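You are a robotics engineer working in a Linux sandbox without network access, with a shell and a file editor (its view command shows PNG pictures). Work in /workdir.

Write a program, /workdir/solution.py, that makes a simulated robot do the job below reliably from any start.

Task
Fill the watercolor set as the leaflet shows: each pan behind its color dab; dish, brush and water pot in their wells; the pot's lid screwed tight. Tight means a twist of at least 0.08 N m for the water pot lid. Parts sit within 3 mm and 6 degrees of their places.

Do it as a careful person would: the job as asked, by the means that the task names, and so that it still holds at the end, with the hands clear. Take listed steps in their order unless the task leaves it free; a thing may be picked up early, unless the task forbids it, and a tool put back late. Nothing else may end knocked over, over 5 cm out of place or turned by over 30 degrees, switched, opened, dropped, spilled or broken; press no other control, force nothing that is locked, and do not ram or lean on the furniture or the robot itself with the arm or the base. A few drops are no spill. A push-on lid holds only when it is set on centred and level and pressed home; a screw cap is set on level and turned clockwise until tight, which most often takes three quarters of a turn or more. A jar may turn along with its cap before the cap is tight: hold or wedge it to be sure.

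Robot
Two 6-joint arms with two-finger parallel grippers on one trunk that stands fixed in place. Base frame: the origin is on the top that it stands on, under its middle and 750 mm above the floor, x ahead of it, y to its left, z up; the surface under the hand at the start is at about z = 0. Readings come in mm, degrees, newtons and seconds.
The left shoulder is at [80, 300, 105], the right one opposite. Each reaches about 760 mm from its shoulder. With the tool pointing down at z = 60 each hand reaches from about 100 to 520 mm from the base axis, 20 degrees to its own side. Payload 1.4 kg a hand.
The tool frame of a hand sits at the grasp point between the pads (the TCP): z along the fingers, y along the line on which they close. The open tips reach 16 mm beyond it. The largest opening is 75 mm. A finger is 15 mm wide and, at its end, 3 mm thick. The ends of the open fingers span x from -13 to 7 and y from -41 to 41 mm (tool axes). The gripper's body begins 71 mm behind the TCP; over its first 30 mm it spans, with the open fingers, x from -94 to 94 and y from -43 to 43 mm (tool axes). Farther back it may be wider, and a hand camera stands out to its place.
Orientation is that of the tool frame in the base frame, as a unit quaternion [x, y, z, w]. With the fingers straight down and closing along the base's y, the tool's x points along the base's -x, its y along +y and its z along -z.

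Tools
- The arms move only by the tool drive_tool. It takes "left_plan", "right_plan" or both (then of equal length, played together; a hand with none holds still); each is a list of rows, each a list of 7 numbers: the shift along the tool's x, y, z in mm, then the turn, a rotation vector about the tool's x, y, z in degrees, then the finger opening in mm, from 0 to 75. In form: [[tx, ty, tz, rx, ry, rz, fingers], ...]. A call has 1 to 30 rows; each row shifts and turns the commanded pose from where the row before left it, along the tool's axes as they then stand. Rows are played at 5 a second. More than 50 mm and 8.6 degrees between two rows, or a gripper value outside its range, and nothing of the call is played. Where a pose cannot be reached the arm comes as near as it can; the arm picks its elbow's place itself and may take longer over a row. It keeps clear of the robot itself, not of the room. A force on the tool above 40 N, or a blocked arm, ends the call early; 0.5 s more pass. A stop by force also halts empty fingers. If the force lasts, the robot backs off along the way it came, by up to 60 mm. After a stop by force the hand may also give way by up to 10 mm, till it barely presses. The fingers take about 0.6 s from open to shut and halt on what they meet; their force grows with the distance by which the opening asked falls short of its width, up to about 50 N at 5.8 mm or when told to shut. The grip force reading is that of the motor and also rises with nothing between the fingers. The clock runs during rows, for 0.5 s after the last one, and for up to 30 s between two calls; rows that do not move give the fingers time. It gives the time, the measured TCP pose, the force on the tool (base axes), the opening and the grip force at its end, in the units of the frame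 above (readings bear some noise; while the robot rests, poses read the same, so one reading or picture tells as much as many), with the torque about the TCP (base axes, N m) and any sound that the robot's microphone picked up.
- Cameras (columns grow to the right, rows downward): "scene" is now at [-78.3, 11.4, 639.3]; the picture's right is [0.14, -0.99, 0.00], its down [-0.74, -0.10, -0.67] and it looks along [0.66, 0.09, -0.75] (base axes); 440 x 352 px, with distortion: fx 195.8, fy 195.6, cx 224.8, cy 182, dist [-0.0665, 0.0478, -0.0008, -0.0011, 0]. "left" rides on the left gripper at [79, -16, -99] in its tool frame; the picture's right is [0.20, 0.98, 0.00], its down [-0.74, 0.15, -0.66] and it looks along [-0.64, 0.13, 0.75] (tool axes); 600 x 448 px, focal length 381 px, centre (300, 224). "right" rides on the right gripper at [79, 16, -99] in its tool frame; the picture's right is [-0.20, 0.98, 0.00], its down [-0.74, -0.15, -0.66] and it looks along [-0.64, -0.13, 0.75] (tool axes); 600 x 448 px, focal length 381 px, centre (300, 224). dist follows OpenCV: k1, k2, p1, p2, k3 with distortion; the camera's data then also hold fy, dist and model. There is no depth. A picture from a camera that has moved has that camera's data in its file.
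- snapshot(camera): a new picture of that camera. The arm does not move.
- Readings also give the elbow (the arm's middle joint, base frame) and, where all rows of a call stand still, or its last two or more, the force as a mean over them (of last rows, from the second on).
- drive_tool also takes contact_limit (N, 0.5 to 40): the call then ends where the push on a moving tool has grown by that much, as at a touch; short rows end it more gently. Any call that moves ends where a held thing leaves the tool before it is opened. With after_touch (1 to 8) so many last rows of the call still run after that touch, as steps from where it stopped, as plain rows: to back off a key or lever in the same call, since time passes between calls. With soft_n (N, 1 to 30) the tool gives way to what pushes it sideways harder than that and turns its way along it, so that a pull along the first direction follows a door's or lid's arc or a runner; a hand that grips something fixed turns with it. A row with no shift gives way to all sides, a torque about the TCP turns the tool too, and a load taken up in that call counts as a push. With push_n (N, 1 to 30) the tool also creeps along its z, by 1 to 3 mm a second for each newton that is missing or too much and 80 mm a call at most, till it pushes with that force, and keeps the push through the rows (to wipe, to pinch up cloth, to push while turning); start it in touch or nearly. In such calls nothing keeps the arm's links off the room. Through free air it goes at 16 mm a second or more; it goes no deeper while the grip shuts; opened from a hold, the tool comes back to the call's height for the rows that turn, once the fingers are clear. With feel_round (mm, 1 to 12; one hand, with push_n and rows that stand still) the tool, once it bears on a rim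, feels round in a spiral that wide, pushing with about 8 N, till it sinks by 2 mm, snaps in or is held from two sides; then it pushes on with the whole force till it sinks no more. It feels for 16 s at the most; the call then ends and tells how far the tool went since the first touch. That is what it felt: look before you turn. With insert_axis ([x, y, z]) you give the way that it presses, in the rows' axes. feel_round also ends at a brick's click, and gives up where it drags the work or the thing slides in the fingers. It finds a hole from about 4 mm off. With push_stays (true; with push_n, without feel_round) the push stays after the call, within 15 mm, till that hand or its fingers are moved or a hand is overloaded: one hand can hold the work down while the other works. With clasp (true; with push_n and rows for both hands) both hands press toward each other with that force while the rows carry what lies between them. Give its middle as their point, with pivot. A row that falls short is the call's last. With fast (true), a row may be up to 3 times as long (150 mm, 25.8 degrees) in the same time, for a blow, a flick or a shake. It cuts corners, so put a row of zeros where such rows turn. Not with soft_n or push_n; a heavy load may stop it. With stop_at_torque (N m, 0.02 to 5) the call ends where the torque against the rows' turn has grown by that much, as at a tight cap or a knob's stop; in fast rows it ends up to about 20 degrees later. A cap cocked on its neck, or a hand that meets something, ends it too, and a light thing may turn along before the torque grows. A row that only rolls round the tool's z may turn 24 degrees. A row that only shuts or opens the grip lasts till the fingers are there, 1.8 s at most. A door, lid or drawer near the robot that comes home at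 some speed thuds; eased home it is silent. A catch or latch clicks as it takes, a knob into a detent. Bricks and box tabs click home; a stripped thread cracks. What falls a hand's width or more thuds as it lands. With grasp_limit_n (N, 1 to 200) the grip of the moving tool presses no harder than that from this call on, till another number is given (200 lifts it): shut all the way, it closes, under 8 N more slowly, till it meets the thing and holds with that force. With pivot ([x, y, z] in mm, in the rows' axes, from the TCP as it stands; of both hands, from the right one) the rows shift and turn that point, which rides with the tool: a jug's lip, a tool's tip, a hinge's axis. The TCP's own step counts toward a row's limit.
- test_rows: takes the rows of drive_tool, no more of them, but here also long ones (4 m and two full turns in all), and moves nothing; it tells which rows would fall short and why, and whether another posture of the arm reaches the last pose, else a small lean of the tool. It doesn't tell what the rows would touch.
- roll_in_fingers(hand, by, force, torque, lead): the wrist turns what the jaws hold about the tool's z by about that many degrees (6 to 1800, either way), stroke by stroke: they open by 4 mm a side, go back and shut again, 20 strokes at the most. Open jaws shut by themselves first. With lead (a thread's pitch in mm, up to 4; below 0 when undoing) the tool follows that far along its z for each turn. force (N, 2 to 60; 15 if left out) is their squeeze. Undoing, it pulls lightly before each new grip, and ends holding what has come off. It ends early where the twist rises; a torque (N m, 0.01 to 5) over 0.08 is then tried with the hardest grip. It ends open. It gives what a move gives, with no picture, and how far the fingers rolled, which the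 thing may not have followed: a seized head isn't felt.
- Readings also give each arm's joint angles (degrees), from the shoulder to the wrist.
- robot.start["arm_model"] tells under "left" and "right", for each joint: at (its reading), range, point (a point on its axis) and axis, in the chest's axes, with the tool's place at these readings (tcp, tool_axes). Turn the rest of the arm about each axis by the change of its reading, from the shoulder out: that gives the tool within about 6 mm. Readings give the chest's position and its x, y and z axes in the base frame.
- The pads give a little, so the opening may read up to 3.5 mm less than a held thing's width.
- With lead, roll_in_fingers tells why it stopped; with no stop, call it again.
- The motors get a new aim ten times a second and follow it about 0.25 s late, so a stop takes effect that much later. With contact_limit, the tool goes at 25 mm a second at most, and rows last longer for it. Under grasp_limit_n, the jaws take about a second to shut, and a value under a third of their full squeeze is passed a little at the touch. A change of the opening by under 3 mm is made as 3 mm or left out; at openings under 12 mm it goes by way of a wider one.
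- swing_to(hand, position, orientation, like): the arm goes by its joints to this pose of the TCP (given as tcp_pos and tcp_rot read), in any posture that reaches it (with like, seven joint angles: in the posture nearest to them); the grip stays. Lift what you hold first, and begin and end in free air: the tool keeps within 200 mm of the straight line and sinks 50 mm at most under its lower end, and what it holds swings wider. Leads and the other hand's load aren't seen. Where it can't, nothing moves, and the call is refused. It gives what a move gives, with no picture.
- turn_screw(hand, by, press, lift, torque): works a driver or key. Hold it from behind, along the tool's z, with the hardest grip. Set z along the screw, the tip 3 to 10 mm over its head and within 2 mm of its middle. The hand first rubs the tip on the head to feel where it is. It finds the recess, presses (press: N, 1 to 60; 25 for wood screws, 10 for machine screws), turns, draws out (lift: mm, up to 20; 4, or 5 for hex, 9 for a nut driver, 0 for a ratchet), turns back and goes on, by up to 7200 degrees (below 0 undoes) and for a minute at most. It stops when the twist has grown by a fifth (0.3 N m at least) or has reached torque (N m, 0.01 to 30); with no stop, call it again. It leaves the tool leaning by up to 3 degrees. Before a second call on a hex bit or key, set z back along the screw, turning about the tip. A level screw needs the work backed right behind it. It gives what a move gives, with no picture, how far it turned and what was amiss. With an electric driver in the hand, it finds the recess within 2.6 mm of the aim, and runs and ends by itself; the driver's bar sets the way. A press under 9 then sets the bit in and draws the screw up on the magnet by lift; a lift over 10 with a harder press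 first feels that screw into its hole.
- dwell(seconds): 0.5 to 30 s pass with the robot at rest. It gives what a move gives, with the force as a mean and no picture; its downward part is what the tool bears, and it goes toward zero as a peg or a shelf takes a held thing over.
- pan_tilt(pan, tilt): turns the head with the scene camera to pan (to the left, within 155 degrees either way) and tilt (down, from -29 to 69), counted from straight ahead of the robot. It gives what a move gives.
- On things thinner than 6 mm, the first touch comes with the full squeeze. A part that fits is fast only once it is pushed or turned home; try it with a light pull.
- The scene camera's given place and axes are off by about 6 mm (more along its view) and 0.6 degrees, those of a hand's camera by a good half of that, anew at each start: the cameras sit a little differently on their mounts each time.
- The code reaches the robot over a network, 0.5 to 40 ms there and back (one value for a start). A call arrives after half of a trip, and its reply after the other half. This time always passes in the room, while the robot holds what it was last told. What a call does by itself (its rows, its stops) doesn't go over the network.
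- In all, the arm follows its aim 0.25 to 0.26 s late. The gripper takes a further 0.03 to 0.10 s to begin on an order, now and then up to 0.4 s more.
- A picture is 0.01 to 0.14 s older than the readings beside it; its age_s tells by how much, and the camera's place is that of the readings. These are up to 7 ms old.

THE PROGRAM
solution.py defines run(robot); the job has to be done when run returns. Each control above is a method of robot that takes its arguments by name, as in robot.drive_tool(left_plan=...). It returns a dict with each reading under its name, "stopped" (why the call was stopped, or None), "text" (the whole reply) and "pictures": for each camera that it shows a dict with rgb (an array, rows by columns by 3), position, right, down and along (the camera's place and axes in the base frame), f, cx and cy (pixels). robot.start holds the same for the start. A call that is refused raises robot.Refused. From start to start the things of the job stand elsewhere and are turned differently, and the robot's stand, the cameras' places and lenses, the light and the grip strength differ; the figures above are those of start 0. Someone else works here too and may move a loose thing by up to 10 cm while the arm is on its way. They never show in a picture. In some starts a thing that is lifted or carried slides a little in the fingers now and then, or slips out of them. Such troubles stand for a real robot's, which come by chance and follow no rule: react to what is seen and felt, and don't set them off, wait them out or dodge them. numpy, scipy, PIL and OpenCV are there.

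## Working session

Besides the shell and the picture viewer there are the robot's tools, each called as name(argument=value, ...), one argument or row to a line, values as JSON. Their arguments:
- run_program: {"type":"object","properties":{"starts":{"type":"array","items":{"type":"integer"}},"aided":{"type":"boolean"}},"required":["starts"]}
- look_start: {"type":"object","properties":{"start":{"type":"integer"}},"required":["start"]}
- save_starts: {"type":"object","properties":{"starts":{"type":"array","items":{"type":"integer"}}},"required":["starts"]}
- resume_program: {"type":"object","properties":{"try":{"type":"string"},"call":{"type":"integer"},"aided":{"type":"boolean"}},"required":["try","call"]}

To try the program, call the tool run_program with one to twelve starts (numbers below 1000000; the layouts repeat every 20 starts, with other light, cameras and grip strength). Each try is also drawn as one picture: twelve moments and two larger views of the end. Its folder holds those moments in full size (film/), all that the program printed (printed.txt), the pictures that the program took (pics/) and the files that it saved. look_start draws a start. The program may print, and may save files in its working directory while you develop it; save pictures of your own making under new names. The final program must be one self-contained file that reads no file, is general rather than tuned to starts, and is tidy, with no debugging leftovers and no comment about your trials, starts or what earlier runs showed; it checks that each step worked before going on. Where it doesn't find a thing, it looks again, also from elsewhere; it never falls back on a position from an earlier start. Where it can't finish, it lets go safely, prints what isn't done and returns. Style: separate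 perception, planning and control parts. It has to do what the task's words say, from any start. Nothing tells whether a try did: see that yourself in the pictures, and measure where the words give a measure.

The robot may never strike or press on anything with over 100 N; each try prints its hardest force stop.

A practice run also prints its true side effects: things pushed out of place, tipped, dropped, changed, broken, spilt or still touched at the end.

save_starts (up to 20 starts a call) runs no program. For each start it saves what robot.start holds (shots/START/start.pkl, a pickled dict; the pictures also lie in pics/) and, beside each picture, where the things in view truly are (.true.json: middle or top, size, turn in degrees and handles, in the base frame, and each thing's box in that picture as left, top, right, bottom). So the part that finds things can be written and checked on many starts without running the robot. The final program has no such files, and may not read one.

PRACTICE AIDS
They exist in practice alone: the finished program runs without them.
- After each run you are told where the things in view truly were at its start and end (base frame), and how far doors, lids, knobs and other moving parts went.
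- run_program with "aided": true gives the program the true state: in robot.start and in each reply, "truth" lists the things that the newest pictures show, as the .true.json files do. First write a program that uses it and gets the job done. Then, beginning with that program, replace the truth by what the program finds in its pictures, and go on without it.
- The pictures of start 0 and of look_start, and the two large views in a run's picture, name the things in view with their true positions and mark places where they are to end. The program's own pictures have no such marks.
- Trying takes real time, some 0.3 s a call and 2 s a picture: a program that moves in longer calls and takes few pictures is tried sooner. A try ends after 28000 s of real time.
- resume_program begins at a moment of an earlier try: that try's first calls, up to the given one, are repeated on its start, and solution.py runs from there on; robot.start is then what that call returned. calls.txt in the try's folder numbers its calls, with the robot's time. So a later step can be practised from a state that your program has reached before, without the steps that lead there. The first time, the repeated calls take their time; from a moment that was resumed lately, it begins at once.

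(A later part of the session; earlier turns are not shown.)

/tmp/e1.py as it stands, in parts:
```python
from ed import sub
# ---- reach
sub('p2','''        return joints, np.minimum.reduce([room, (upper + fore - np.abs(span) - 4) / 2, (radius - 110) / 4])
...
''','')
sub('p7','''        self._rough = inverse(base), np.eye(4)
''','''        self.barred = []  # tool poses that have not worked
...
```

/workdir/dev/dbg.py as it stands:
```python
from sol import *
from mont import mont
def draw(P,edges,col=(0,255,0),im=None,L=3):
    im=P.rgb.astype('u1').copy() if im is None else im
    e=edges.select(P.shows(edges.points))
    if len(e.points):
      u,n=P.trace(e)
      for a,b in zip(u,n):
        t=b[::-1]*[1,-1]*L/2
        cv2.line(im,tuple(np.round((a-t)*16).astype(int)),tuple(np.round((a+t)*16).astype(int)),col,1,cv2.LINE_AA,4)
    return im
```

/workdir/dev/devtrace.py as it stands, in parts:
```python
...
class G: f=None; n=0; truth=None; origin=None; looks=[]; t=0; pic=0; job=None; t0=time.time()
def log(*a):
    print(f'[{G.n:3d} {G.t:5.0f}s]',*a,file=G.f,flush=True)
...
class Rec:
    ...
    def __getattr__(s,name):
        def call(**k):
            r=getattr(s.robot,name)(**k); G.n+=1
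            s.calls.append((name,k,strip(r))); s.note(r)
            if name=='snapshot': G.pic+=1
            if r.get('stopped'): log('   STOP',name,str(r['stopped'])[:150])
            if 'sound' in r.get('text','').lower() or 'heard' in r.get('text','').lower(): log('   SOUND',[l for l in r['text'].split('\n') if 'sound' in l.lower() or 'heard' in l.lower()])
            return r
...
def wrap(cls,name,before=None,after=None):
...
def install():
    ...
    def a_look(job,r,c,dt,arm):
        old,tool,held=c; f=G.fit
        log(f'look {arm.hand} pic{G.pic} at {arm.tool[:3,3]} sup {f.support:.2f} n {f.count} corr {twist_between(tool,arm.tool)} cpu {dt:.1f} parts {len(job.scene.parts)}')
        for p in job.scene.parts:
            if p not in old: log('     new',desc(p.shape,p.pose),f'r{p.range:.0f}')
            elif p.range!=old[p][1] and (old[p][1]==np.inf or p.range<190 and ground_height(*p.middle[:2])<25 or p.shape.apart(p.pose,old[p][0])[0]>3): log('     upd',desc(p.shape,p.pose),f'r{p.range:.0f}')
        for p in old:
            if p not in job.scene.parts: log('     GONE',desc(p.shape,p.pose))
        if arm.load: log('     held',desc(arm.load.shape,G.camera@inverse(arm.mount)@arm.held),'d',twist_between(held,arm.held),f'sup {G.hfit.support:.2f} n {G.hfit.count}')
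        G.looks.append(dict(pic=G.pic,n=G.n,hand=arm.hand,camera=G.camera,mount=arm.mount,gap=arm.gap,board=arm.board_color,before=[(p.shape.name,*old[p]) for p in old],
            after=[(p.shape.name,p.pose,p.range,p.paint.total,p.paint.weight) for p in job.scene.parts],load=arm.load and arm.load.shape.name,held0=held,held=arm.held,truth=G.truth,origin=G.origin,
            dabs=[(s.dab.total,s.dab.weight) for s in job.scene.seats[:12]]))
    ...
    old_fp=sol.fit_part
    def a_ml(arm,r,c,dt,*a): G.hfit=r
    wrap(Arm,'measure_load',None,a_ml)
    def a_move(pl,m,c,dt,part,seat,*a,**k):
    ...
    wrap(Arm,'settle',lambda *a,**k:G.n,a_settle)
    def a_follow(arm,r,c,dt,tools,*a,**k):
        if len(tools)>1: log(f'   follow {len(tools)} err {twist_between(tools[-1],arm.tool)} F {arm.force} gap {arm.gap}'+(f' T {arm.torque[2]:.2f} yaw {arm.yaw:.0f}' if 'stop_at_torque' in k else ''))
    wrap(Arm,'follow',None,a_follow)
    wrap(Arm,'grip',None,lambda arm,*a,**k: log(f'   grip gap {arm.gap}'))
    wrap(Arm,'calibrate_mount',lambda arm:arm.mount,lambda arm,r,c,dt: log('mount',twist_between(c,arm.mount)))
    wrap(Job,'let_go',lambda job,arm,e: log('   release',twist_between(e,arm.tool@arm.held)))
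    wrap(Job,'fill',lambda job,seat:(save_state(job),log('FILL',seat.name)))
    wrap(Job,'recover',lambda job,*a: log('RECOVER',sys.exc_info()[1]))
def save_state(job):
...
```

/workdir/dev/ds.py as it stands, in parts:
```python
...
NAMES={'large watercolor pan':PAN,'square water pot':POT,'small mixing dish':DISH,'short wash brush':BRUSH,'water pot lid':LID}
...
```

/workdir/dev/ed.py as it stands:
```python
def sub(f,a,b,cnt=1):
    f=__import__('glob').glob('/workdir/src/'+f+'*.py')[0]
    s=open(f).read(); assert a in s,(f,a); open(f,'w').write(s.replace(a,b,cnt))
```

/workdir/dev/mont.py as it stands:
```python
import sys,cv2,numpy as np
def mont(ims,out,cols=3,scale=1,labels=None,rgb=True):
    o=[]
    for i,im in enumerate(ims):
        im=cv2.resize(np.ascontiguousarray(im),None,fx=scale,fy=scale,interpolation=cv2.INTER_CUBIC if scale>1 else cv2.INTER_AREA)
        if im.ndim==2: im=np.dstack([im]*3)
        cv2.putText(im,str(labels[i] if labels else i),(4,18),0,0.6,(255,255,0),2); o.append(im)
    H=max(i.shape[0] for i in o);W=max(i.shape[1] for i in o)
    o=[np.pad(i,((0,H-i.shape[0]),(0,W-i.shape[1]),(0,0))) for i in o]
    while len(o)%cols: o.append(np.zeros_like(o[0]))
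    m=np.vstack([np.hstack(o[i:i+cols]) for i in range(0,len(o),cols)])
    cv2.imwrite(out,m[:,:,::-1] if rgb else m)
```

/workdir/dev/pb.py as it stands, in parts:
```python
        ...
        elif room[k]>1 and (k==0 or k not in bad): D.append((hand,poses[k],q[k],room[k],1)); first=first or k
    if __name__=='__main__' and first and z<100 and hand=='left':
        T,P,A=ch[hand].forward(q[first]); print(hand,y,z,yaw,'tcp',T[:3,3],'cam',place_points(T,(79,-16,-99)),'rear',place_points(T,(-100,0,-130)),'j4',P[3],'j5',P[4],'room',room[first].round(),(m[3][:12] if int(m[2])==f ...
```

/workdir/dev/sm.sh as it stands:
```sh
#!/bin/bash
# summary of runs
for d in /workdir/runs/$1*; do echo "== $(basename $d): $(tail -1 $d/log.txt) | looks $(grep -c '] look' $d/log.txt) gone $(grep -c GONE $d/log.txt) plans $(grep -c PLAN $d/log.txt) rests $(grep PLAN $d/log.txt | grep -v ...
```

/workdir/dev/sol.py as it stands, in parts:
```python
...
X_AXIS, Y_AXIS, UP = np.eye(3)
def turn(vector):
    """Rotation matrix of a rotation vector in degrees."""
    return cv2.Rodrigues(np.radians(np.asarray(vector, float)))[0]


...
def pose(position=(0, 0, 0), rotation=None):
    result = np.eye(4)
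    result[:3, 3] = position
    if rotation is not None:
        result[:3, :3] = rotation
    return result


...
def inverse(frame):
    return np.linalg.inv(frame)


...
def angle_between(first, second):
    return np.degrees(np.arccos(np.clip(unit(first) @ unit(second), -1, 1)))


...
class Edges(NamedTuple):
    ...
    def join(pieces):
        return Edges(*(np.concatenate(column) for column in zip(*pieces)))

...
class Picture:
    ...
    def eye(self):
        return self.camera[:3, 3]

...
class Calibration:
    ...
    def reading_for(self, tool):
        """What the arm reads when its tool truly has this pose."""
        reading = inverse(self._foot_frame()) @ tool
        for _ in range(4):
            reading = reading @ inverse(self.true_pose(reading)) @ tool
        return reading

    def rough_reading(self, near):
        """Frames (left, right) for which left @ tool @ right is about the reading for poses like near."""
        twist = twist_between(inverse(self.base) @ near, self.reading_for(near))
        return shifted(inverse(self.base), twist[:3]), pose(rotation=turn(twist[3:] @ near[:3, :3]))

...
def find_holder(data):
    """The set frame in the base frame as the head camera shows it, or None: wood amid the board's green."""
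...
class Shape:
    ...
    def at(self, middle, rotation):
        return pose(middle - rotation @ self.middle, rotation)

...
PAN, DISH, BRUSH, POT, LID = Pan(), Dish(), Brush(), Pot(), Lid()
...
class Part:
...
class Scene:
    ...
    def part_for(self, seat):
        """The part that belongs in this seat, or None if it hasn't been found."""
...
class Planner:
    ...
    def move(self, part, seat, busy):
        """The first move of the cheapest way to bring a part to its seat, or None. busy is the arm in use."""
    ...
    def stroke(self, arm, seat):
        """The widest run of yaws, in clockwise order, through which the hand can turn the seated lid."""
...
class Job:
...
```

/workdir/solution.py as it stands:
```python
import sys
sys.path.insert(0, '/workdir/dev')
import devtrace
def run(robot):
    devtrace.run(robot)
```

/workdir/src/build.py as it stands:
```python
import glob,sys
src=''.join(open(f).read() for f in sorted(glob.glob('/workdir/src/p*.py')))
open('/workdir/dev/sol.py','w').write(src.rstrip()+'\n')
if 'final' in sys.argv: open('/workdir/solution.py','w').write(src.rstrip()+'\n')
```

```bash
cd /workdir/dev; export PYTHONPATH=/workdir/dev; python3 /tmp/e1.py 2>&1 | tail -2; python3 /tmp/e2.py; cd ..; python3 src/build.py; cd dev; python3 -c "import sol"; ls ../shots/1/pics; python3 - <<'E'
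import json
d=json.load(open('/workdir/shots/1/pics/000_scene.true.json')); t=d if isinstance(d,list) else d.get('things',d)
for x in t[:20]: print({k:v for k,v in x.items() if k in('name','centre','yaw','tilt')})
E
```

```text
                             ^^^^^^
AssertionError: ('/workdir/src/p8_job.py', 'class Setback(Exception):\n    """A step did not work; the job looks at the scene again and goes on from there."""\n\n\n')
000_left.json
000_left.png
000_left.true.json
000_right.json
000_right.png
000_right.true.json
000_scene.json
000_scene.png
000_scene.true.json
{'name': 'large watercolor pan', 'centre': [380.0, 440.0, 19.0], 'yaw': -68.0, 'tilt': 0}
{'name': 'large watercolor pan', 'centre': [297.0, -80.0, 19.0], 'yaw': -10.0, 'tilt': 0}
{'name': 'square water pot', 'centre': [133.0, -145.0, 18.0], 'yaw': 126.0, 'tilt': 90}
{'name': 'large watercolor pan', 'centre': [220.0, 310.0, 19.0], 'yaw': -99.0, 'tilt': 0}
{'name': 'large watercolor pan', 'centre': [397.0, 367.0, 19.0], 'yaw': 7.0, 'tilt': 0}
{'name': 'short wash brush', 'centre': [409.0, 120.0, 23.0], 'yaw': -90.0, 'tilt': 11}
{'name': 'large watercolor pan', 'centre': [220.0, -70.0, 19.0], 'yaw': -95.0, 'tilt': 0}
{'name': 'large watercolor pan', 'centre': [220.0, 375.0, 19.0], 'yaw': -94.0, 'tilt': 0}
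{'name': 'large watercolor pan', 'centre': [380.0, -70.0, 19.0], 'yaw': -110.0, 'tilt': 0}
{'name': 'large watercolor pan', 'centre': [300.0, 310.0, 19.0], 'yaw': -110.0, 'tilt': 0}
{'name': 'small mixing dish', 'centre': [174.0, -232.0, 20.0], 'yaw': -69.0, 'tilt': 0}
{'name': 'large watercolor pan', 'centre': [300.0, 375.0, 19.0], 'yaw': -102.0, 'tilt': 0}
{'name': 'large watercolor pan', 'centre': [380.0, 310.0, 19.0], 'yaw': -76.0, 'tilt': 0}
{'name': 'water pot lid', 'centre': [338.0, -310.0, 18.0], 'yaw': -13.0, 'tilt': 0}
{'name': 'watercolor board', 'centre': [305.0, 120.0, 12.0], 'yaw': -90.0, 'tilt': 0}
{'name': 'wooden pan holder', 'centre': [285.0, 120.0, 21.0], 'yaw': -90.0, 'tilt': 0}Traceback (most recent call last):
  File "/tmp/e2.py", line 26, in <module>
    sub('p5','''            if other is not part and ((np.abs(points - middle)[:, :2] < reach).all(axis=1) & (points[:, 2] > middle[2])).any():
    ~~~^^^^^^^^^^^^^^^^^^^^^^^^^^^^^^^^^^^^^^^^^^^^^^^^^^^^^^^^^^^^^^^^^^^^^^^^^^^^^^^^^^^^^^^^^^^^^^^^^^^^^^^^^^^^^^^^^^^^^^^^^^^^^^^^^^^^^^^^
                    if not any(self.is_filled(own) and self.part_for(own) is other for own in self.seats):
                    ^^^^^^^^^^^^^^^^^^^^^^^^^^^^^^^^^^^^^^^^^^^^^^^^^^^^^^^^^^^^^^^^^^^^^^^^^^^^^^^^^^^^^^
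    ...<3 lines>...
                    return other
                    ^^^^^^^^^^^^
    ''')
    ^^^^
  File "/workdir/dev/ed.py", line 3, in sub
    s=open(f).read(); assert a in s,(f,a); open(f,'w').write(s.replace(a,b,cnt))
                             ^^^^^^
AssertionError: ('/workdir/src/p5_scene.py', '            if other is not part and ((np.abs(points - middle)[:, :2] < reach).all(axis=1) & (points[:, 2] > middle[2])).any():\n                if not any(self.is_filled(own) and self.part_for(own) is other for own in self.seats):\n                    return other\n')
Traceback (most recent call last):
  File "<string>", line 1, in <module>
    import sol
  File "/workdir/dev/sol.py", line 12, in <module>
    import cv2
ModuleNotFoundError: No module named 'cv2'
```

```bash
cd /workdir/dev; python3 - <<'E'
s=open('/tmp/e1.py').read()
i=s.index("sub('p7','''        self._rough = inverse(base), np.eye(4)")
exec("from ed import sub\n"+s[i:])
s=open('/tmp/e2.py').read()
i=s.index("sub('p5','''            if other is not part and ((np.abs")
exec("from ed import sub\n"+s[i:])
E
cd ..; python3 src/build.py; cd dev; python3 -c "import sol"; grep -c "class Setback" sol.py; grep -n "_keeps_off\|ease_load\|brush_entry\|def seat_for" sol.py
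```

```text
1
471:                                          self._keeps_off(tools) / 3])
473:    def _keeps_off(self, tools):
1093:    def seat_for(self, part):
1402:    def brush_entry(target):
1607:    def ease_load(self, frames):
1817:            arm.ease_load(self.planner.entry(seat, target, ways[0]))
1855:                arm.ease_load(self.planner.brush_entry(target))
```

```bash
cd /workdir/dev; cat > t9.py <<'E'
# offline planning over all layouts, from the truth
import pickle,time,sys,json
from sol import *
from ds import NAMES
np.set_printoptions(precision=0,suppress=True)
def setup(n,neck=0):
    s=pickle.load(open(f'/workdir/shots/{n}/start.pkl','rb'))
    class R: start=s
    T=[]
    for cam in ('scene','left','right'):
        d=json.load(open(f'/workdir/shots/{n}/pics/000_{cam}.true.json')); t=d if isinstance(d,list) else d.get('things',d)
        T+=[x for x in t if not any(x['centre']==y['centre'] for y in T)]
    o=[x for x in T if x['name']=='wooden pan holder'][0]['centre']; o=np.array([o[0],o[1],0])
    job=Job(R,pose(-o))
    for x in T:
        sh=NAMES.get(x['name'])
        if not sh: continue
        mid=np.array(x['centre'])-o; Rm=turn((0,0,x['yaw']+(90 if sh is PAN else 0)))
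        if sh is POT and x['tilt']>60: Rm=turn((0,0,x['yaw']+90*neck))@turn((0,90,0))
        if sh is DISH and x['tilt']>5: Rm=turn((0,-x['tilt'],0))
        if sh is LID and x['tilt']>5: Rm=turn((x['tilt'],0,0))
        job.scene.parts.append(Part(sh,sh.at(mid,Rm),100))
    for a in job.arms: a.reading=a.calibration.reading_for(a.parking); a._rough=a.calibration.rough_reading(a._midway)
    return job,o,T
if __name__=='__main__':
  for n in map(int,sys.argv[1:]):
    for neck in range(4):
        job,o,T=setup(n,neck); out=[]; busy=job.arms[0]
        pans=[p for p in job.scene.parts if p.shape is PAN]
        lying=any(x['name']=='square water pot' and x['tilt']>60 for x in T)
        if neck and not lying: break
        for k,seat in enumerate(job.scene.seats):
            part=(pans[k] if k<len(pans) else None) if seat.shape is PAN else job.scene.part_for(seat)
            if part is None: out.append('?'); continue
            s=''
            for _ in range(5):
                m=job.planner.move(part,seat,busy)
                if m is None: s+='NONE'; break
                busy=m.arm; t0,t1=m.start@m.grip,m.target@m.grip
                s+=f'{m.arm.hand[0]}{angle_between(t0[:3,2],-UP):.0f}/{angle_between(t1[:3,2],-UP):.0f}'
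                if m.rest is None: part.pose=seat.goal; break
                part.pose=m.rest; s+='>'
            out.append(s.replace('0/0','') if s.endswith(('l0/0','r0/0')) else s)
        print(n,o[:2],' '.join(out),'stroke',[6*len(job.planner.stroke(a,job.scene.seats[-1])) for a in job.arms])
E
python3 t9.py $(seq 0 19)
```

```text
0 [285. 120.] l l10/10 l l l l l20/20 l l l ? ? r l r10/10 r10/10 stroke [168, 168]
1 [285. 120.] l l10/10 l l10/10 l l l10/10 l l l ? ? r l l20/50>l r10/10 stroke [168, 168]
1 [285. 120.] l l10/10 l l10/10 l l l10/10 l l l ? ? r l l10/10>l30/40>l r10/10 stroke [168, 168]
1 [285. 120.] l l10/10 l l10/10 l l l10/10 l l l ? ? r l r40/30>r10/10 r10/10 stroke [168, 168]
1 [285. 120.] l l10/10 l l10/10 l l l10/10 l l l ? ? r l l40/30>l r10/10 stroke [168, 168]Traceback (most recent call last):
  File "/workdir/dev/t9.py", line 28, in <module>
    job,o,T=setup(n,neck); out=[]; busy=job.arms[0]
            ~~~~~^^^^^^^^
  File "/workdir/dev/t9.py", line 13, in setup
    o=[x for x in T if x['name']=='wooden pan holder'][0]['centre']; o=np.array([o[0],o[1],0])
      ~~~~~~~~~~~~~~~~~~~~~~~~~~~~~~~~~~~~~~~~~~~~~~~~^^^
IndexError: list index out of range
```

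```bash
cd /workdir/dev; python3 - <<'E'
s=open('t9.py').read()
s=s.replace("o=[x for x in T if x['name']=='wooden pan holder'][0]['centre']; o=np.array([o[0],o[1],0])",
"o=[np.array(x['centre'])-[{'w':0,'s':124}[x['name'][0]],0,0] for x in T if x['name'] in('wooden pan holder','short wash brush')]+[np.array(x['centre'])-[20,0,0] for x in T if x['name']=='watercolor board']+[find_holder(s['pictures']['scene'])[:3,3]]; o=np.array([o[0][0],o[0][1],0])")
open('t9.py','w').write(s)
E
python3 t9.py $(seq 2 19)
```

```text
2 [235. 170.] l l l l l l l l l l l l l15/0 l r10/10 r10/10 stroke [174, 54]
3 [285. 120.] l l10/10 l l l l l10/10 l l l ? ? l20/10 l r10/10 r10/10 stroke [168, 168]
4 [285. 120.] l l10/10 l l l l l10/10 l l l ? ? r l r10/10 r10/10 stroke [168, 168]
5 [285. 120.] l l l10/10 l l l l l10/10 l l l ? r l r10/10 r18/20 stroke [168, 168]
6 [285. 120.] l l10/10 l l l l l20/20 l l l ? ? r10/20 l r10/10 r10/10 stroke [168, 168]
7 [235. 220.] l l l l l l l l l l l l l l l10/10 r20/20 stroke [180, 0]
8 [285. 120.] l l10/10 l l l l l10/10 l l l ? ? l23/10 l r10/10 r10/10 stroke [168, 168]
9 [285. 120.] l l10/10 l l l l l10/10 l l l ? ? r l r10/10 r10/10 stroke [168, 168]
10 [285. 120.] l l10/10 l l l l l10/10 l l l ? ? r l r10/10 r10/10 stroke [168, 168]
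11 [285. 120.] l l10/10 l l l l l10/10 l l l ? ? l11/20 l r10/10 r10/10 stroke [168, 168]
12 [235. 220.] l l l l l l l l l l l l l l l20/20 l20/20 stroke [180, 0]
13 [285. -80.] l l r r10/10 l10/10 r l l r l10/10 l10/10 l10/10 r r r ? stroke [0, 174]
14 [285. 170.] l l l l l l l l l ? ? ? r l r40/30>l r10/10 stroke [174, 0]
14 [285. 170.] l l l l l l l l l ? ? ? r l l40/30>l r10/10 stroke [174, 0]
14 [285. 170.] l l l l l l l l l ? ? ? r l r10/10>l40/30>l r10/10 stroke [174, 0]
14 [285. 170.] l l l l l l l l l ? ? ? r l r30/40>l r10/10 stroke [174, 0]
15 [285.  20.] l l r10/10 l l r l l r10/10 l l l r l10/10>l r r stroke [0, 174]
16 [285. 120.] l l10/10 l l l l l10/10 l l l ? ? r l r10/10 r10/10 stroke [168, 168]
17 [285. 120.] l l10/10 l l l l10/10 l l l10/10 ? ? ? r l r10/10 r10/10 stroke [168, 168]
18 [285. 120.] l l10/10 l l l l l20/20 l l l ? ? r l r10/10 r10/10 stroke [168, 168]
19 [285. 170.] l l l l l l l l ? ? ? ? l l l10/10 r10/10 stroke [174, 0]
```

```bash
cd /workdir/dev; python3 - <<'E'
from ed import sub
sub('p2','self.foot[:2] * (1, -1), 135)','self.foot[:2] * (1, -1), 150)')
s=open('devtrace.py').read()
s=s.replace("            if r.get('stopped'):","            if 'out of reach' in r.get('text',''): log('   SHORT',[l[-120:] for l in r['text'].split('\\n') if 'out of reach' in l])\n            if r.get('stopped'):")
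s=s.replace("        if arm.load: log(","        if arm.load and hasattr(G,'hfit'): log(")
s=s.replace("    wrap(Job,'recover',","    wrap(Job,'review',lambda job:(save_state(job),log('FILL review')))\n    wrap(Job,'screw',lambda job,*a:log('SCREW'))\n    wrap(Job,'recover',")
s=s.replace("""    def a_ml(arm,r,c,dt,*a): G.hfit=r
    wrap(Arm,'measure_load',None,a_ml)""","""    def a_ml(arm,r,c,dt,*a): G.hfit=r
    wrap(Arm,'measure_load',None,a_ml)""")
s=s.replace("lambda job:(save_state(job),log('FILL review'))","lambda job:(save_state(job),log('FILL review'))")
open('devtrace.py','w').write(s)
s=open('sm.sh').read().replace('STOP|SOUND','STOP|SOUND|SHORT'); open('sm.sh','w').write(s)
E
cd ..; python3 src/build.py; cd dev; python3 t9.py 2 3
```

```text
2 [235. 170.] l l l l l l l l l l l l l15/0 l r10/10 r10/10 stroke [174, 54]
3 [285. 120.] l l10/10 l l l l l10/10 l l l ? ? l10/20 l r10/10 r10/10 stroke [168, 168]
```

run_program(
  starts=[1,2,5,13],
  aided=true,
)

```text
start 1: the program ran to its end; ended at 2102 s after 1090 calls; force stops 1, the hardest at 49 N; side effects: none; picture: runs/013_start1/film.png
truly, at the start (base frame, mm): large watercolor pan middle [380.0, 440.0, 19.0], turned -68.0 degrees; large watercolor pan middle [297.0, -80.0, 19.0], turned -10.0 degrees; square water pot middle [133.0, -145.0, 18.0], turned 126.0 degrees; large watercolor pan middle [220.0, 310.0, 19.0], turned -99.0 degrees; large watercolor pan middle [397.0, 367.0, 19.0], turned 7.0 degrees; short wash brush middle [409.0, 120.0, 23.0], turned -90.0 degrees; large watercolor pan middle [220.0, -70.0, 19.0], turned -95.0 degrees; large watercolor pan middle [220.0, 375.0, 19.0], turned -94.0 degrees; large watercolor pan middle [380.0, -70.0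, 19.0], turned -110.0 degrees; large watercolor pan middle [300.0, 310.0, 19.0], turned -110.0 degrees; small mixing dish middle [174.0, -232.0, 20.0], turned -69.0 degrees; large watercolor pan middle [300.0, 375.0, 19.0], turned -102.0 degrees; large watercolor pan middle [380.0, 310.0, 19.0], turned -76.0 degrees; water pot lid middle [338.0, -310.0, 18.0], turned -13.0 degrees; watercolor board middle [305.0, 120.0, 12.0], turned -90.0 degrees; wooden pan holder middle [285.0, 120.0, 21.0], turned -90.0 degrees
truly, at the end (base frame, mm): large watercolor pan middle [279.0, 145.0, 31.0], turned 90.0 degrees; large watercolor pan middle [330.0, 232.0, 31.0], turned -90.0 degrees; large watercolor pan middle [330.0, 174.0, 31.0], turned -90.0 degrees; square water pot middle [221.0, -180.0, 30.0], turned -30.0 degrees; large watercolor pan middle [331.0, 145.0, 31.0], turned 90.0 degrees; large watercolor pan middle [331.0, 116.0, 31.0], turned -90.0 degrees; short wash brush middle [233.0, 161.0, 30.0], turned -90.0 degrees; large watercolor pan middle [331.0, 87.0, 31.0], turned -90.0 degrees; large watercolor pan middle [279.0, 232.0, 31.0], turned -90.0 degrees; large watercolor pan middle [279.0, 116.0, 31.0], turned 90.0 degrees; large watercolor pan middle [279.0, 203.0, 31.0], turned 90.0 degrees; large watercolor pan middle [279.0, 174.0, 31.0], turned -90.0 degrees; small mixing dish middle [255.0, 25.0, 33.0], turned -23.0 degrees; large watercolor pan middle [279.0, 87.0, 31.0], turned 90.0 degrees; large watercolor pan middle [330.0, 203.0, 31.0], turned 90.0 degrees; water pot lid middle [232.0, -161.0, 30.0], turned -30.0 degrees
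lid: the lid does not go in
looking around: the right arm cannot reach there
water pot: the water pot is not as it was seen before
water pot: the water pot is not as it was seen before
water pot: the water pot is not as it was seen before
water pot: the water pot is not as it was seen before
water pot: the water pot is not as it was seen before
water pot: the water pot is not as it was seen before
water pot: the water pot is not as it was seen before
Not done: water pot, lid.

start 2: the program ran to its end; ended at 1782 s after 834 calls; force stops 1, the hardest at 46 N; side effects: none; picture: runs/013_start2/film.png
truly, at the start (base frame, mm): large watercolor pan middle [339.0, 500.0, 19.0], turned 24.0 degrees; large watercolor pan middle [254.0, 503.0, 19.0], turned 114.0 degrees; large watercolor pan middle [250.0, -20.0, 19.0], turned -89.0 degrees; square water pot middle [266.0, -254.0, 33.0], turned 92.0 degrees; large watercolor pan middle [170.0, 360.0, 19.0], turned -99.0 degrees; large watercolor pan middle [330.0, 425.0, 19.0], turned -110.0 degrees; short wash brush middle [359.0, 170.0, 23.0], turned -90.0 degrees; large watercolor pan middle [178.0, -20.0, 19.0], turned -140.0 degrees; large watercolor pan middle [170.0, 425.0, 19.0], turned -94.0 degrees; large watercolor pan middle [170.0, 490.0, 19.0], turned -83.0 degrees; large watercolor pan middle [330.0, -20.0, 19.0], turned -110.0 degrees; large watercolor pan middle [250.0, 360.0, 19.0], turned -110.0 degrees; small mixing dish middle [97.0, -138.0, 14.0], turned 85.0 degrees; large watercolor pan middle [250.0, 425.0, 19.0], turned -102.0 degrees; large watercolor pan middle [330.0, 360.0, 19.0], turned -76.0 degrees; water pot lid middle [242.0, -110.0, 18.0], turned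 173.0 degrees
truly, at the end (base frame, mm): large watercolor pan middle [229.0, 195.0, 31.0], turned -90.0 degrees; large watercolor pan middle [280.0, 282.0, 31.0], turned 90.0 degrees; large watercolor pan middle [281.0, 224.0, 31.0], turned -90.0 degrees; square water pot middle [304.0, -10.0, 33.0], turned 87.0 degrees; large watercolor pan middle [281.0, 195.0, 31.0], turned 90.0 degrees; large watercolor pan middle [281.0, 166.0, 31.0], turned 90.0 degrees; short wash brush middle [183.0, 211.0, 29.0], turned -90.0 degrees; large watercolor pan middle [281.0, 137.0, 31.0], turned -90.0 degrees; large watercolor pan middle [228.0, 282.0, 31.0], turned -90.0 degrees; large watercolor pan middle [229.0, 166.0, 31.0], turned 90.0 degrees; large watercolor pan middle [228.0, 253.0, 31.0], turned -90.0 degrees; large watercolor pan middle [229.0, 224.0, 31.0], turned 90.0 degrees; small mixing dish middle [205.0, 76.0, 33.0], turned -90.0 degrees; large watercolor pan middle [229.0, 137.0, 31.0], turned 90.0 degrees; large watercolor pan middle [281.0, 253.0, 31.0], turned 91.0 degrees; water pot lid middle [304.0, -11.0, 55.0], turned -90.0 degrees
lid: the lid is not as it was seen before
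lid: the lid does not go in
Not done: water pot, lid.

start 5: the program ran to its end; ended at 1531 s after 758 calls; force stops 1, the hardest at 46 N; side effects: none; picture: runs/013_start5/film.png
truly, at the start (base frame, mm): large watercolor pan middle [380.0, 440.0, 19.0], turned -68.0 degrees; large watercolor pan middle [315.0, 426.0, 19.0], turned -39.0 degrees; large watercolor pan middle [300.0, -70.0, 19.0], turned -89.0 degrees; square water pot middle [314.0, -134.0, 33.0], turned 87.0 degrees; large watercolor pan middle [220.0, 310.0, 19.0], turned -99.0 degrees; large watercolor pan middle [380.0, 375.0, 19.0], turned -110.0 degrees; short wash brush middle [409.0, 120.0, 23.0], turned -90.0 degrees; large watercolor pan middle [220.0, -70.0, 19.0], turned -95.0 degrees; large watercolor pan middle [220.0, 375.0, 19.0], turned -94.0 degrees; large watercolor pan middle [380.0, -70.0, 19.0], turned -110.0 degrees; large watercolor pan middle [300.0, 310.0, 19.0], turned -110.0 degrees; small mixing dish middle [205.0, -216.0, 20.0], turned 36.0 degrees; large watercolor pan middle [300.0, 375.0, 19.0], turned -102.0 degrees; large watercolor pan middle [380.0, 310.0, 19.0], turned -76.0 degrees; water pot lid middle [322.0, -326.0, 15.0], turned -39.0 degrees; watercolor board middle [305.0, 120.0, 12.0], turned -90.0 degrees
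truly, at the end (base frame, mm): large watercolor pan middle [278.0, 145.0, 31.0], turned 90.0 degrees; large watercolor pan middle [331.0, 232.0, 31.0], turned -90.0 degrees; large watercolor pan middle [330.0, 173.0, 31.0], turned -90.0 degrees; square water pot middle [366.0, -97.0, 33.0], turned 159.0 degrees; large watercolor pan middle [331.0, 144.0, 31.0], turned 90.0 degrees; large watercolor pan middle [330.0, 116.0, 31.0], turned 90.0 degrees; short wash brush middle [232.0, 161.0, 29.0], turned -90.0 degrees; large watercolor pan middle [331.0, 87.0, 31.0], turned -90.0 degrees; large watercolor pan middle [279.0, 231.0, 31.0], turned -90.0 degrees; large watercolor pan middle [278.0, 115.0, 31.0], turned 90.0 degrees; large watercolor pan middle [279.0, 203.0, 31.0], turned 90.0 degrees; large watercolor pan middle [278.0, 174.0, 31.0], turned -90.0 degrees; small mixing dish middle [254.0, 26.0, 33.0], turned 97.0 degrees; large watercolor pan middle [278.0, 87.0, 31.0], turned 90.0 degrees; large watercolor pan middle [330.0, 203.0, 31.0], turned 90.0 degrees; water pot lid middle [366.0, -97.0, 55.0], turned 26.0 degrees
lid: the lid does not go in
looking around: the right arm cannot reach there
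Not done: water pot, lid.

start 13: the program ran to its end; ended at 791 s after 426 calls; force stops 0; side effects: none; picture: runs/013_start13/film.png
truly, at the start (base frame, mm): large watercolor pan middle [380.0, 240.0, 19.0], turned -68.0 degrees; large watercolor pan middle [300.0, 240.0, 19.0], turned -77.0 degrees; large watercolor pan middle [300.0, -270.0, 19.0], turned -89.0 degrees; square water pot middle [256.0, -350.0, 33.0], turned 29.0 degrees; large watercolor pan middle [220.0, 110.0, 19.0], turned -99.0 degrees; large watercolor pan middle [370.0, 187.0, 19.0], turned 23.0 degrees; short wash brush middle [409.0, -80.0, 23.0], turned -90.0 degrees; large watercolor pan middle [233.0, -255.0, 19.0], turned -15.0 degrees; large watercolor pan middle [220.0, 175.0, 19.0], turned -94.0 degrees; large watercolor pan middle [220.0, 240.0, 19.0], turned -83.0 degrees; large watercolor pan middle [380.0, -270.0, 19.0], turned -110.0 degrees; large watercolor pan middle [300.0, 110.0, 19.0], turned -110.0 degrees; small mixing dish middle [220.0, -480.0, 20.0], turned 80.0 degrees; large watercolor pan middle [300.0, 175.0, 19.0], turned -102.0 degrees; large watercolor pan middle [380.0, 110.0, 19.0], turned -76.0 degrees; napkin middle [562.0, 327.0, 18.0], its own corners [[598.0, 361.0, 1.0], [642.0, 278.0, 1.0], [567.0, 400.0, 1.0], [527.0, 420.0, 1.0]], 22% lying open
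truly, at the end (base frame, mm): large watercolor pan middle [279.0, -55.0, 31.0], turned -90.0 degrees; large watercolor pan middle [331.0, 32.0, 31.0], turned -90.0 degrees; large watercolor pan middle [331.0, -26.0, 31.0], turned 90.0 degrees; square water pot middle [323.0, -178.0, 39.0], turned 1.0 degrees; large watercolor pan middle [331.0, -55.0, 31.0], turned -90.0 degrees; large watercolor pan middle [331.0, -84.0, 31.0], turned -90.0 degrees; short wash brush middle [234.0, -38.0, 29.0], turned -90.0 degrees; large watercolor pan middle [331.0, -113.0, 31.0], turned 90.0 degrees; large watercolor pan middle [280.0, 32.0, 31.0], turned -90.0 degrees; large watercolor pan middle [279.0, -84.0, 31.0], turned -90.0 degrees; large watercolor pan middle [279.0, 3.0, 31.0], turned -90.0 degrees; large watercolor pan middle [279.0, -26.0, 31.0], turned 90.0 degrees; small mixing dish middle [255.0, -173.0, 33.0], turned 78.0 degrees; large watercolor pan middle [279.0, -112.0, 31.0], turned 90.0 degrees; large watercolor pan middle [331.0, 3.0, 31.0], turned -90.0 degrees; water pot lid middle [323.0, -178.0, 57.0], turned 118.0 degrees
The set is filled and the lid is tight.
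```

```bash
cd /workdir; bash dev/sm.sh 013 3; L=runs/013_start5/log.txt; n=$(grep -n "FILL lid" $L | head -1 | cut -d: -f1); sed -n "$n,+62p" $L | cut -c1-180
```

```text
== 013_start1: [1090  2102s] END real 2181 cpu 347 | looks 393 gone 14 plans 25 rests 9
water pot: the water pot is not as it was seen before
water pot: the water pot is not as it was seen before
Not done: water pot, lid.
[404   744s]    STOP drive_tool stopped in row 2 (right hand): the force on the tool passed its limit at 49 N (the readings are from after the stop); the commanded pose i
[486   859s]    SHORT ['roached as far as the arm can: row 2 (row 2: joint 4 at its end (1 is at the shoulder); short by 4.0 mm and 2.0 degrees)']
== 013_start13: [426   791s] END real 993 cpu 127 | looks 115 gone 7 plans 16 rests 0
The set is filled and the lid is tight.
[411   763s]    STOP drive_tool stopped in row 9 (right hand): the torque grew by the amount asked; the commanded pose is now the measured one
[415   770s]    STOP drive_tool stopped in row 4 (right hand): the torque grew by the amount asked; the commanded pose is now the measured one
== 013_start2: [834  1782s] END real 1869 cpu 355 | looks 293 gone 6 plans 17 rests 0
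lid: the lid is not as it was seen before
lid: the lid does not go in
Not done: water pot, lid.
[602  1228s]    STOP drive_tool stopped in row 2 (right hand): the force on the tool passed its limit at 46 N (the readings are from after the stop); the commanded pose i
[603  1229s]    STOP drive_tool stopped in row 2 (right hand): the force on the tool changed by as much as was asked; the commanded pose now lies on the row's line, as fa
== 013_start5: [758  1531s] END real 1603 cpu 239 | looks 264 gone 4 plans 16 rests 0
lid: the lid does not go in
looking around: the right arm cannot reach there
Not done: water pot, lid.
[401   722s]    STOP drive_tool stopped in row 2 (right hand): the force on the tool passed its limit at 46 N (the readings are from after the stop); the commanded pose i
[568  1084s]    SHORT ['roached as far as the arm can: row 2 (row 2: joint 4 at its end (1 is at the shoulder); short by 8.0 mm and 3.0 degrees)']
[357   653s] FILL lid
[357   653s] PLAN lid: right w33.0 lid [  37.5 -446.1   15. ] y-91 t36 ERR[ 0.2 -0.1 -0. ] dy0.0 tt37 tilt 16->20 rest None cpu 0.0
[359   664s]    follow 20 err [ 1.3 -0.  -1.1  0.1 -0.   0.3] F [0.1 1.8 0. ] gap 57.5
[360   664s] look right pic100 at [  37.6 -459.7   63.2] sup 1.00 n 27 corr [-0.7 -0.1 -0.5 -0.   0.1  0.1] cpu 1.0 parts 16
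[360   664s]      upd lid [  37.  -446.3   14.7] y-90 t36 ERR[-0.3 -0.3 -0.3] dy0.0 tt37 r170
[361   666s]    settle 1 calls err [ 1.1  0.3 -0.7  0.2 -0.2  0. ] F [-1.   0.2  0.4]
[362   668s]    settle 1 calls err [ 0.   0.2  0.1  0.  -0.1 -0. ] F [0.2 0.6 0.1]
[363   670s]    grip gap 32.1
[365   675s]    follow 20 err [ 0.1  0.4  0.3  0.3  0.1 -0.3] F [-0.2 -0.8 -0.5] gap 32.1
[366   675s] look right pic101 at [ 32.6 -97.6  93.6] sup 0.95 n 63 corr [-0.1  0.1  0.3  0.   0.  -0. ] cpu 0.2 parts 15
[366   675s]      held lid [ 35.9 -97.4  82.3] y-0 t1 ERR[-1.4  0.6  0.3] dy0.0 tt2 d [ 1.8  0.1 -1.4  0.5  1.1 -0.3] sup 0.82 n 48
[368   678s]    settle 2 calls err [ 0.7 -0.3 -0.1  0.1 -0.  -0.1] F [-1.6 -1.7 -1.3]
[369   681s]    follow 5 err [ 0.7  0.4  3.8  0.5 -0.1  0.3] F [-1.  -0.5 10.5] gap 32.1
[370   681s] look right pic102 at [ 35.6 -98.2  76. ] sup 0.94 n 65 corr [ 0.4 -0.2  1.2  0.2 -0.  -0. ] cpu 0.2 parts 15
[370   681s]      held lid [ 39.  -97.8  65.1] y0 t3 ERR[-1.3  0.2  1.1] dy0.0 tt4 d [ 0.4 -0.1 -0.4  0.3  3.3 -0.3] sup 0.89 n 49
[372   683s]    follow 3 err [-0.4 -0.4 -2.3 -0.1  0.4  0. ] F [0.8 1.3 1. ] gap 32.1
[373   683s] look right pic103 at [ 33.9 -99.1  89.1] sup 0.94 n 60 corr [ 0.2 -0.3 -0.4 -0.   0.1  0. ] cpu 0.2 parts 15
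[373   683s]      held lid [ 37.8 -98.9  78.2] y0 t1 ERR[-1.5  0.1  1.2] dy0.0 tt1 d [ 0.   0.  -0.  -0.1  0.1  0. ] sup 0.87 n 49
[376   687s]    settle 3 calls err [ 0.3  0.2 -0.6  0.1  0.2  0.1] F [ 0.1 -0.8  0.1]
[377   690s]    follow 5 err [ 3.  -0.3  2.8  0.1 -1.2 -0.2] F [-1.6 -1.7  1.7] gap 32.1
[378   690s] look right pic104 at [ 36.8 -98.4  73.8] sup 0.95 n 60 corr [-0.3  0.3  0.3 -0.  -0.1  0. ] cpu 0.2 parts 15
[378   690s]      held lid [ 38.6 -97.4  65.3] y-0 t2 ERR[-3.7  0.6  3.3] dy0.0 tt6 d [ 1.6  0.8 -3.2 -0.5  3.7  0.4] sup 0.74 n 52
[380   692s]    follow 3 err [-0.2 -0.8 -1.  -0.2  0.2 -0.2] F [1.8 0.1 0. ] gap 32.1
[381   692s] look right pic105 at [  36.  -100.2   88.2] sup 0.95 n 54 corr [ 0.3 -0.4 -0.1 -0.   0.1 -0. ] cpu 1.5 parts 14
[381   692s]      GONE water pot [ 38.1 -98.1  38.5] y90 t0 ERR[ -2.2   2.9 -15.5] dy0.0 tt4
[381   692s]      held lid [  40.4 -100.1   77.8] y0 t3 ERR[-1.9  0.9  0.8] dy0.0 tt4 d [-0.8 -0.8  2.7  0.5  2.7 -0.6] sup 0.86 n 51
[382   695s]    settle 1 calls err [-0.6 -0.2  0.   0.1 -0.1  0.1] F [-1.5 -2.2 -1. ]
[383   698s]    follow 5 err [ 0.4 -3.1  9.8 -1.1 -1.1  0.7] F [-5.6 -0.1 18.7] gap 32.1
[384   698s] look right pic106 at [  33.6 -101.5   79.8] sup 0.54 n 92 corr [0. 0. 0. 0. 0. 0.] cpu 0.0 parts 14
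[384   698s]      held lid [  38.7 -101.3   69.7] y1 t2 ERR[-0.6 -1.3 -2.3] dy0.0 tt3 d [0. 0. 0. 0. 0. 0.] sup 0.86 n 51
[386   701s]    follow 3 err [-0.1 -0.3  0.1 -0.1 -0.  -0.2] F [-0.5 -0.5 -0.8] gap 32.1
[387   701s] look right pic107 at [ 32.2 -97.9  91.7] sup 0.80 n 90 corr [-0.8  0.9  0.4 -0.1  0.1  0.1] cpu 1.4 parts 14
[387   701s]      held lid [ 37.2 -97.5  81.8] y-0 t2 ERR[-1.1  0.5  0.8] dy0.0 tt3 d [-0.2 -0.2 -0.2  1.   1.  -0.6] sup 0.84 n 50
[389   704s]    settle 2 calls err [-0.7 -0.6 -0.7 -0.3 -0.1 -0.1] F [-0.2  0.4 -0.5]
[390   708s]    follow 5 err [ 0.8  1.6 10.4  0.9 -0.8  0.1] F [-5.8 -0.9 17.7] gap 32.1
[391   708s] look right pic108 at [ 33.6 -97.   80. ] sup 0.46 n 92 corr [0. 0. 0. 0. 0. 0.] cpu 0.0 parts 14
[391   708s]      held lid [ 39.  -96.3  70.3] y0 t1 ERR[-0.3 -1.3 -1.7] dy0.0 tt2 d [0. 0. 0. 0. 0. 0.] sup 0.84 n 50
[393   710s]    follow 3 err [ 0.4 -0.3  0.6 -0.1 -0.   0.1] F [0.3 0.1 0.1] gap 32.1
[394   710s] look right pic109 at [ 32.8 -98.4  91.6] sup 0.75 n 86 corr [-0.5  0.4  0.2 -0.  -0.   0. ] cpu 1.5 parts 14
[394   710s]      held lid [ 38.1 -98.   82. ] y0 t1 ERR[-1.2  0.  -0. ] dy0.0 tt2 d [-0.1 -0.  -0.1 -0.1  0.6  0.1] sup 0.84 n 49
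[394   710s] RECOVER the lid does not go in
[396   715s]    follow 10 err [22.8  7.9 15.4  1.9 -6.5 -1. ] F [ 0.7  0.7 14.4] gap 32.7
[397   715s] look right pic110 at [ 102.8 -229.7   59. ] sup 0.59 n 33 corr [0. 0. 0. 0. 0. 0.] cpu 2.9 parts 14
[397   715s]      held lid [ 108.8 -231.8   49.9] y-31 t7 ERR[-1.5 -0.8 -6.1] dy0.0 tt44 d [0. 0. 0. 0. 0. 0.] sup 0.31 n 52
[400   721s]    settle 3 calls err [22.6  3.1 13.6  0.4 -6.6 -0.8] F [ 3.2 -0.6 35.2]
[401   722s]    STOP drive_tool stopped in row 2 (right hand): the force on the tool passed its limit at 46 N (the readings are from after the stop); the commanded pose is now the 
[401   722s]    settle 1 calls err [ 35.4   5.7  29.    0.8 -10.7  -1.3] F [-1.2 -1.1  8.8]
[401   722s]    release [0. 0. 0. 0. 0. 0.]
[403   724s]    follow 2 err [-10.2  -1.5 -10.2  -0.3   3.9   0.7] F [ 0.9 -0.3 -0.1] gap 46.7
[405   725s] look right pic111 at [  81.8 -227.8   72.5] sup 0.85 n 35 corr [-0.2 -0.3  0.4  0.   0.  -0.1] cpu 1.3 parts 14
[405   725s]      GONE lid [ 122.  -234.3   48. ] y-32 t11
[406   730s]    follow 12 err [-7.  -2.8 -6.6 -0.6  3.9  0.5] F [-0.7  0.7 -0.5] gap 31.6
[407   730s] look right pic112 at [  28.4 -203.   118.6] sup 0.98 n 152 corr [ 0.4 -0.2  0.2 -0.  -0.1 -0.1] cpu 0.7 parts 14
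[408   732s]    follow 5 err [-10.2  -2.6  -4.8  -0.5   4.2   0.7] F [-0.9  0.   0.8] gap 31.6
[409   732s] look right pic113 at [  24.  -242.1   95.4] sup 0.96 n 97 corr [-0.9  0.5  0.3 -0.   0.   0.2] cpu 0.7 parts 14
[410   736s]    follow 9 err [-9.6 -3.6 -8.4 -0.4  4.2  0.5] F [-1.4 -1.4 -1.3] gap 31.6
[411   736s] look right pic114 at [  61.3 -124.   116.4] sup 0.94 n 188 corr [ 0.9 -0.5 -0.2  0.   0.  -0.1] cpu 0.2 parts 14
[412   738s]    follow 9 err [-11.3  -3.1  -1.2  -0.4   4.1   0.9] F [ 1.4 -0.1  0.2] gap 31.6
[413   738s] look right pic115 at [ -45.7 -123.4   98.5] sup 0.95 n 127 corr [ 0.7 -0.2 -0.3 -0.   0.1 -0.1] cpu 0.5 parts 14
[414   741s]    follow 5 err [-10.9  -4.1   1.6  -0.3   4.2   0.8] F [-0.5 -1.2 -0.5] gap 31.6
[415   741s] look right pic116 at [-81.7 -83.7 101.6] sup 0.90 n 180 corr [-0.8  0.4 -0.   0.  -0.   0.1] cpu 0.2 parts 14
[416   744s]    follow 10 err [-9.1 -3.4 -7.7 -0.6  4.1  0.7] F [-1.7 -0.6 -0.6] gap 31.6
[417   744s] look right pic117 at [  60.6 -123.   117.1] sup 0.96 n 79 corr [-0.4  0.3 -0.2 -0.1  0.1  0. ] cpu 0.8 parts 14
```

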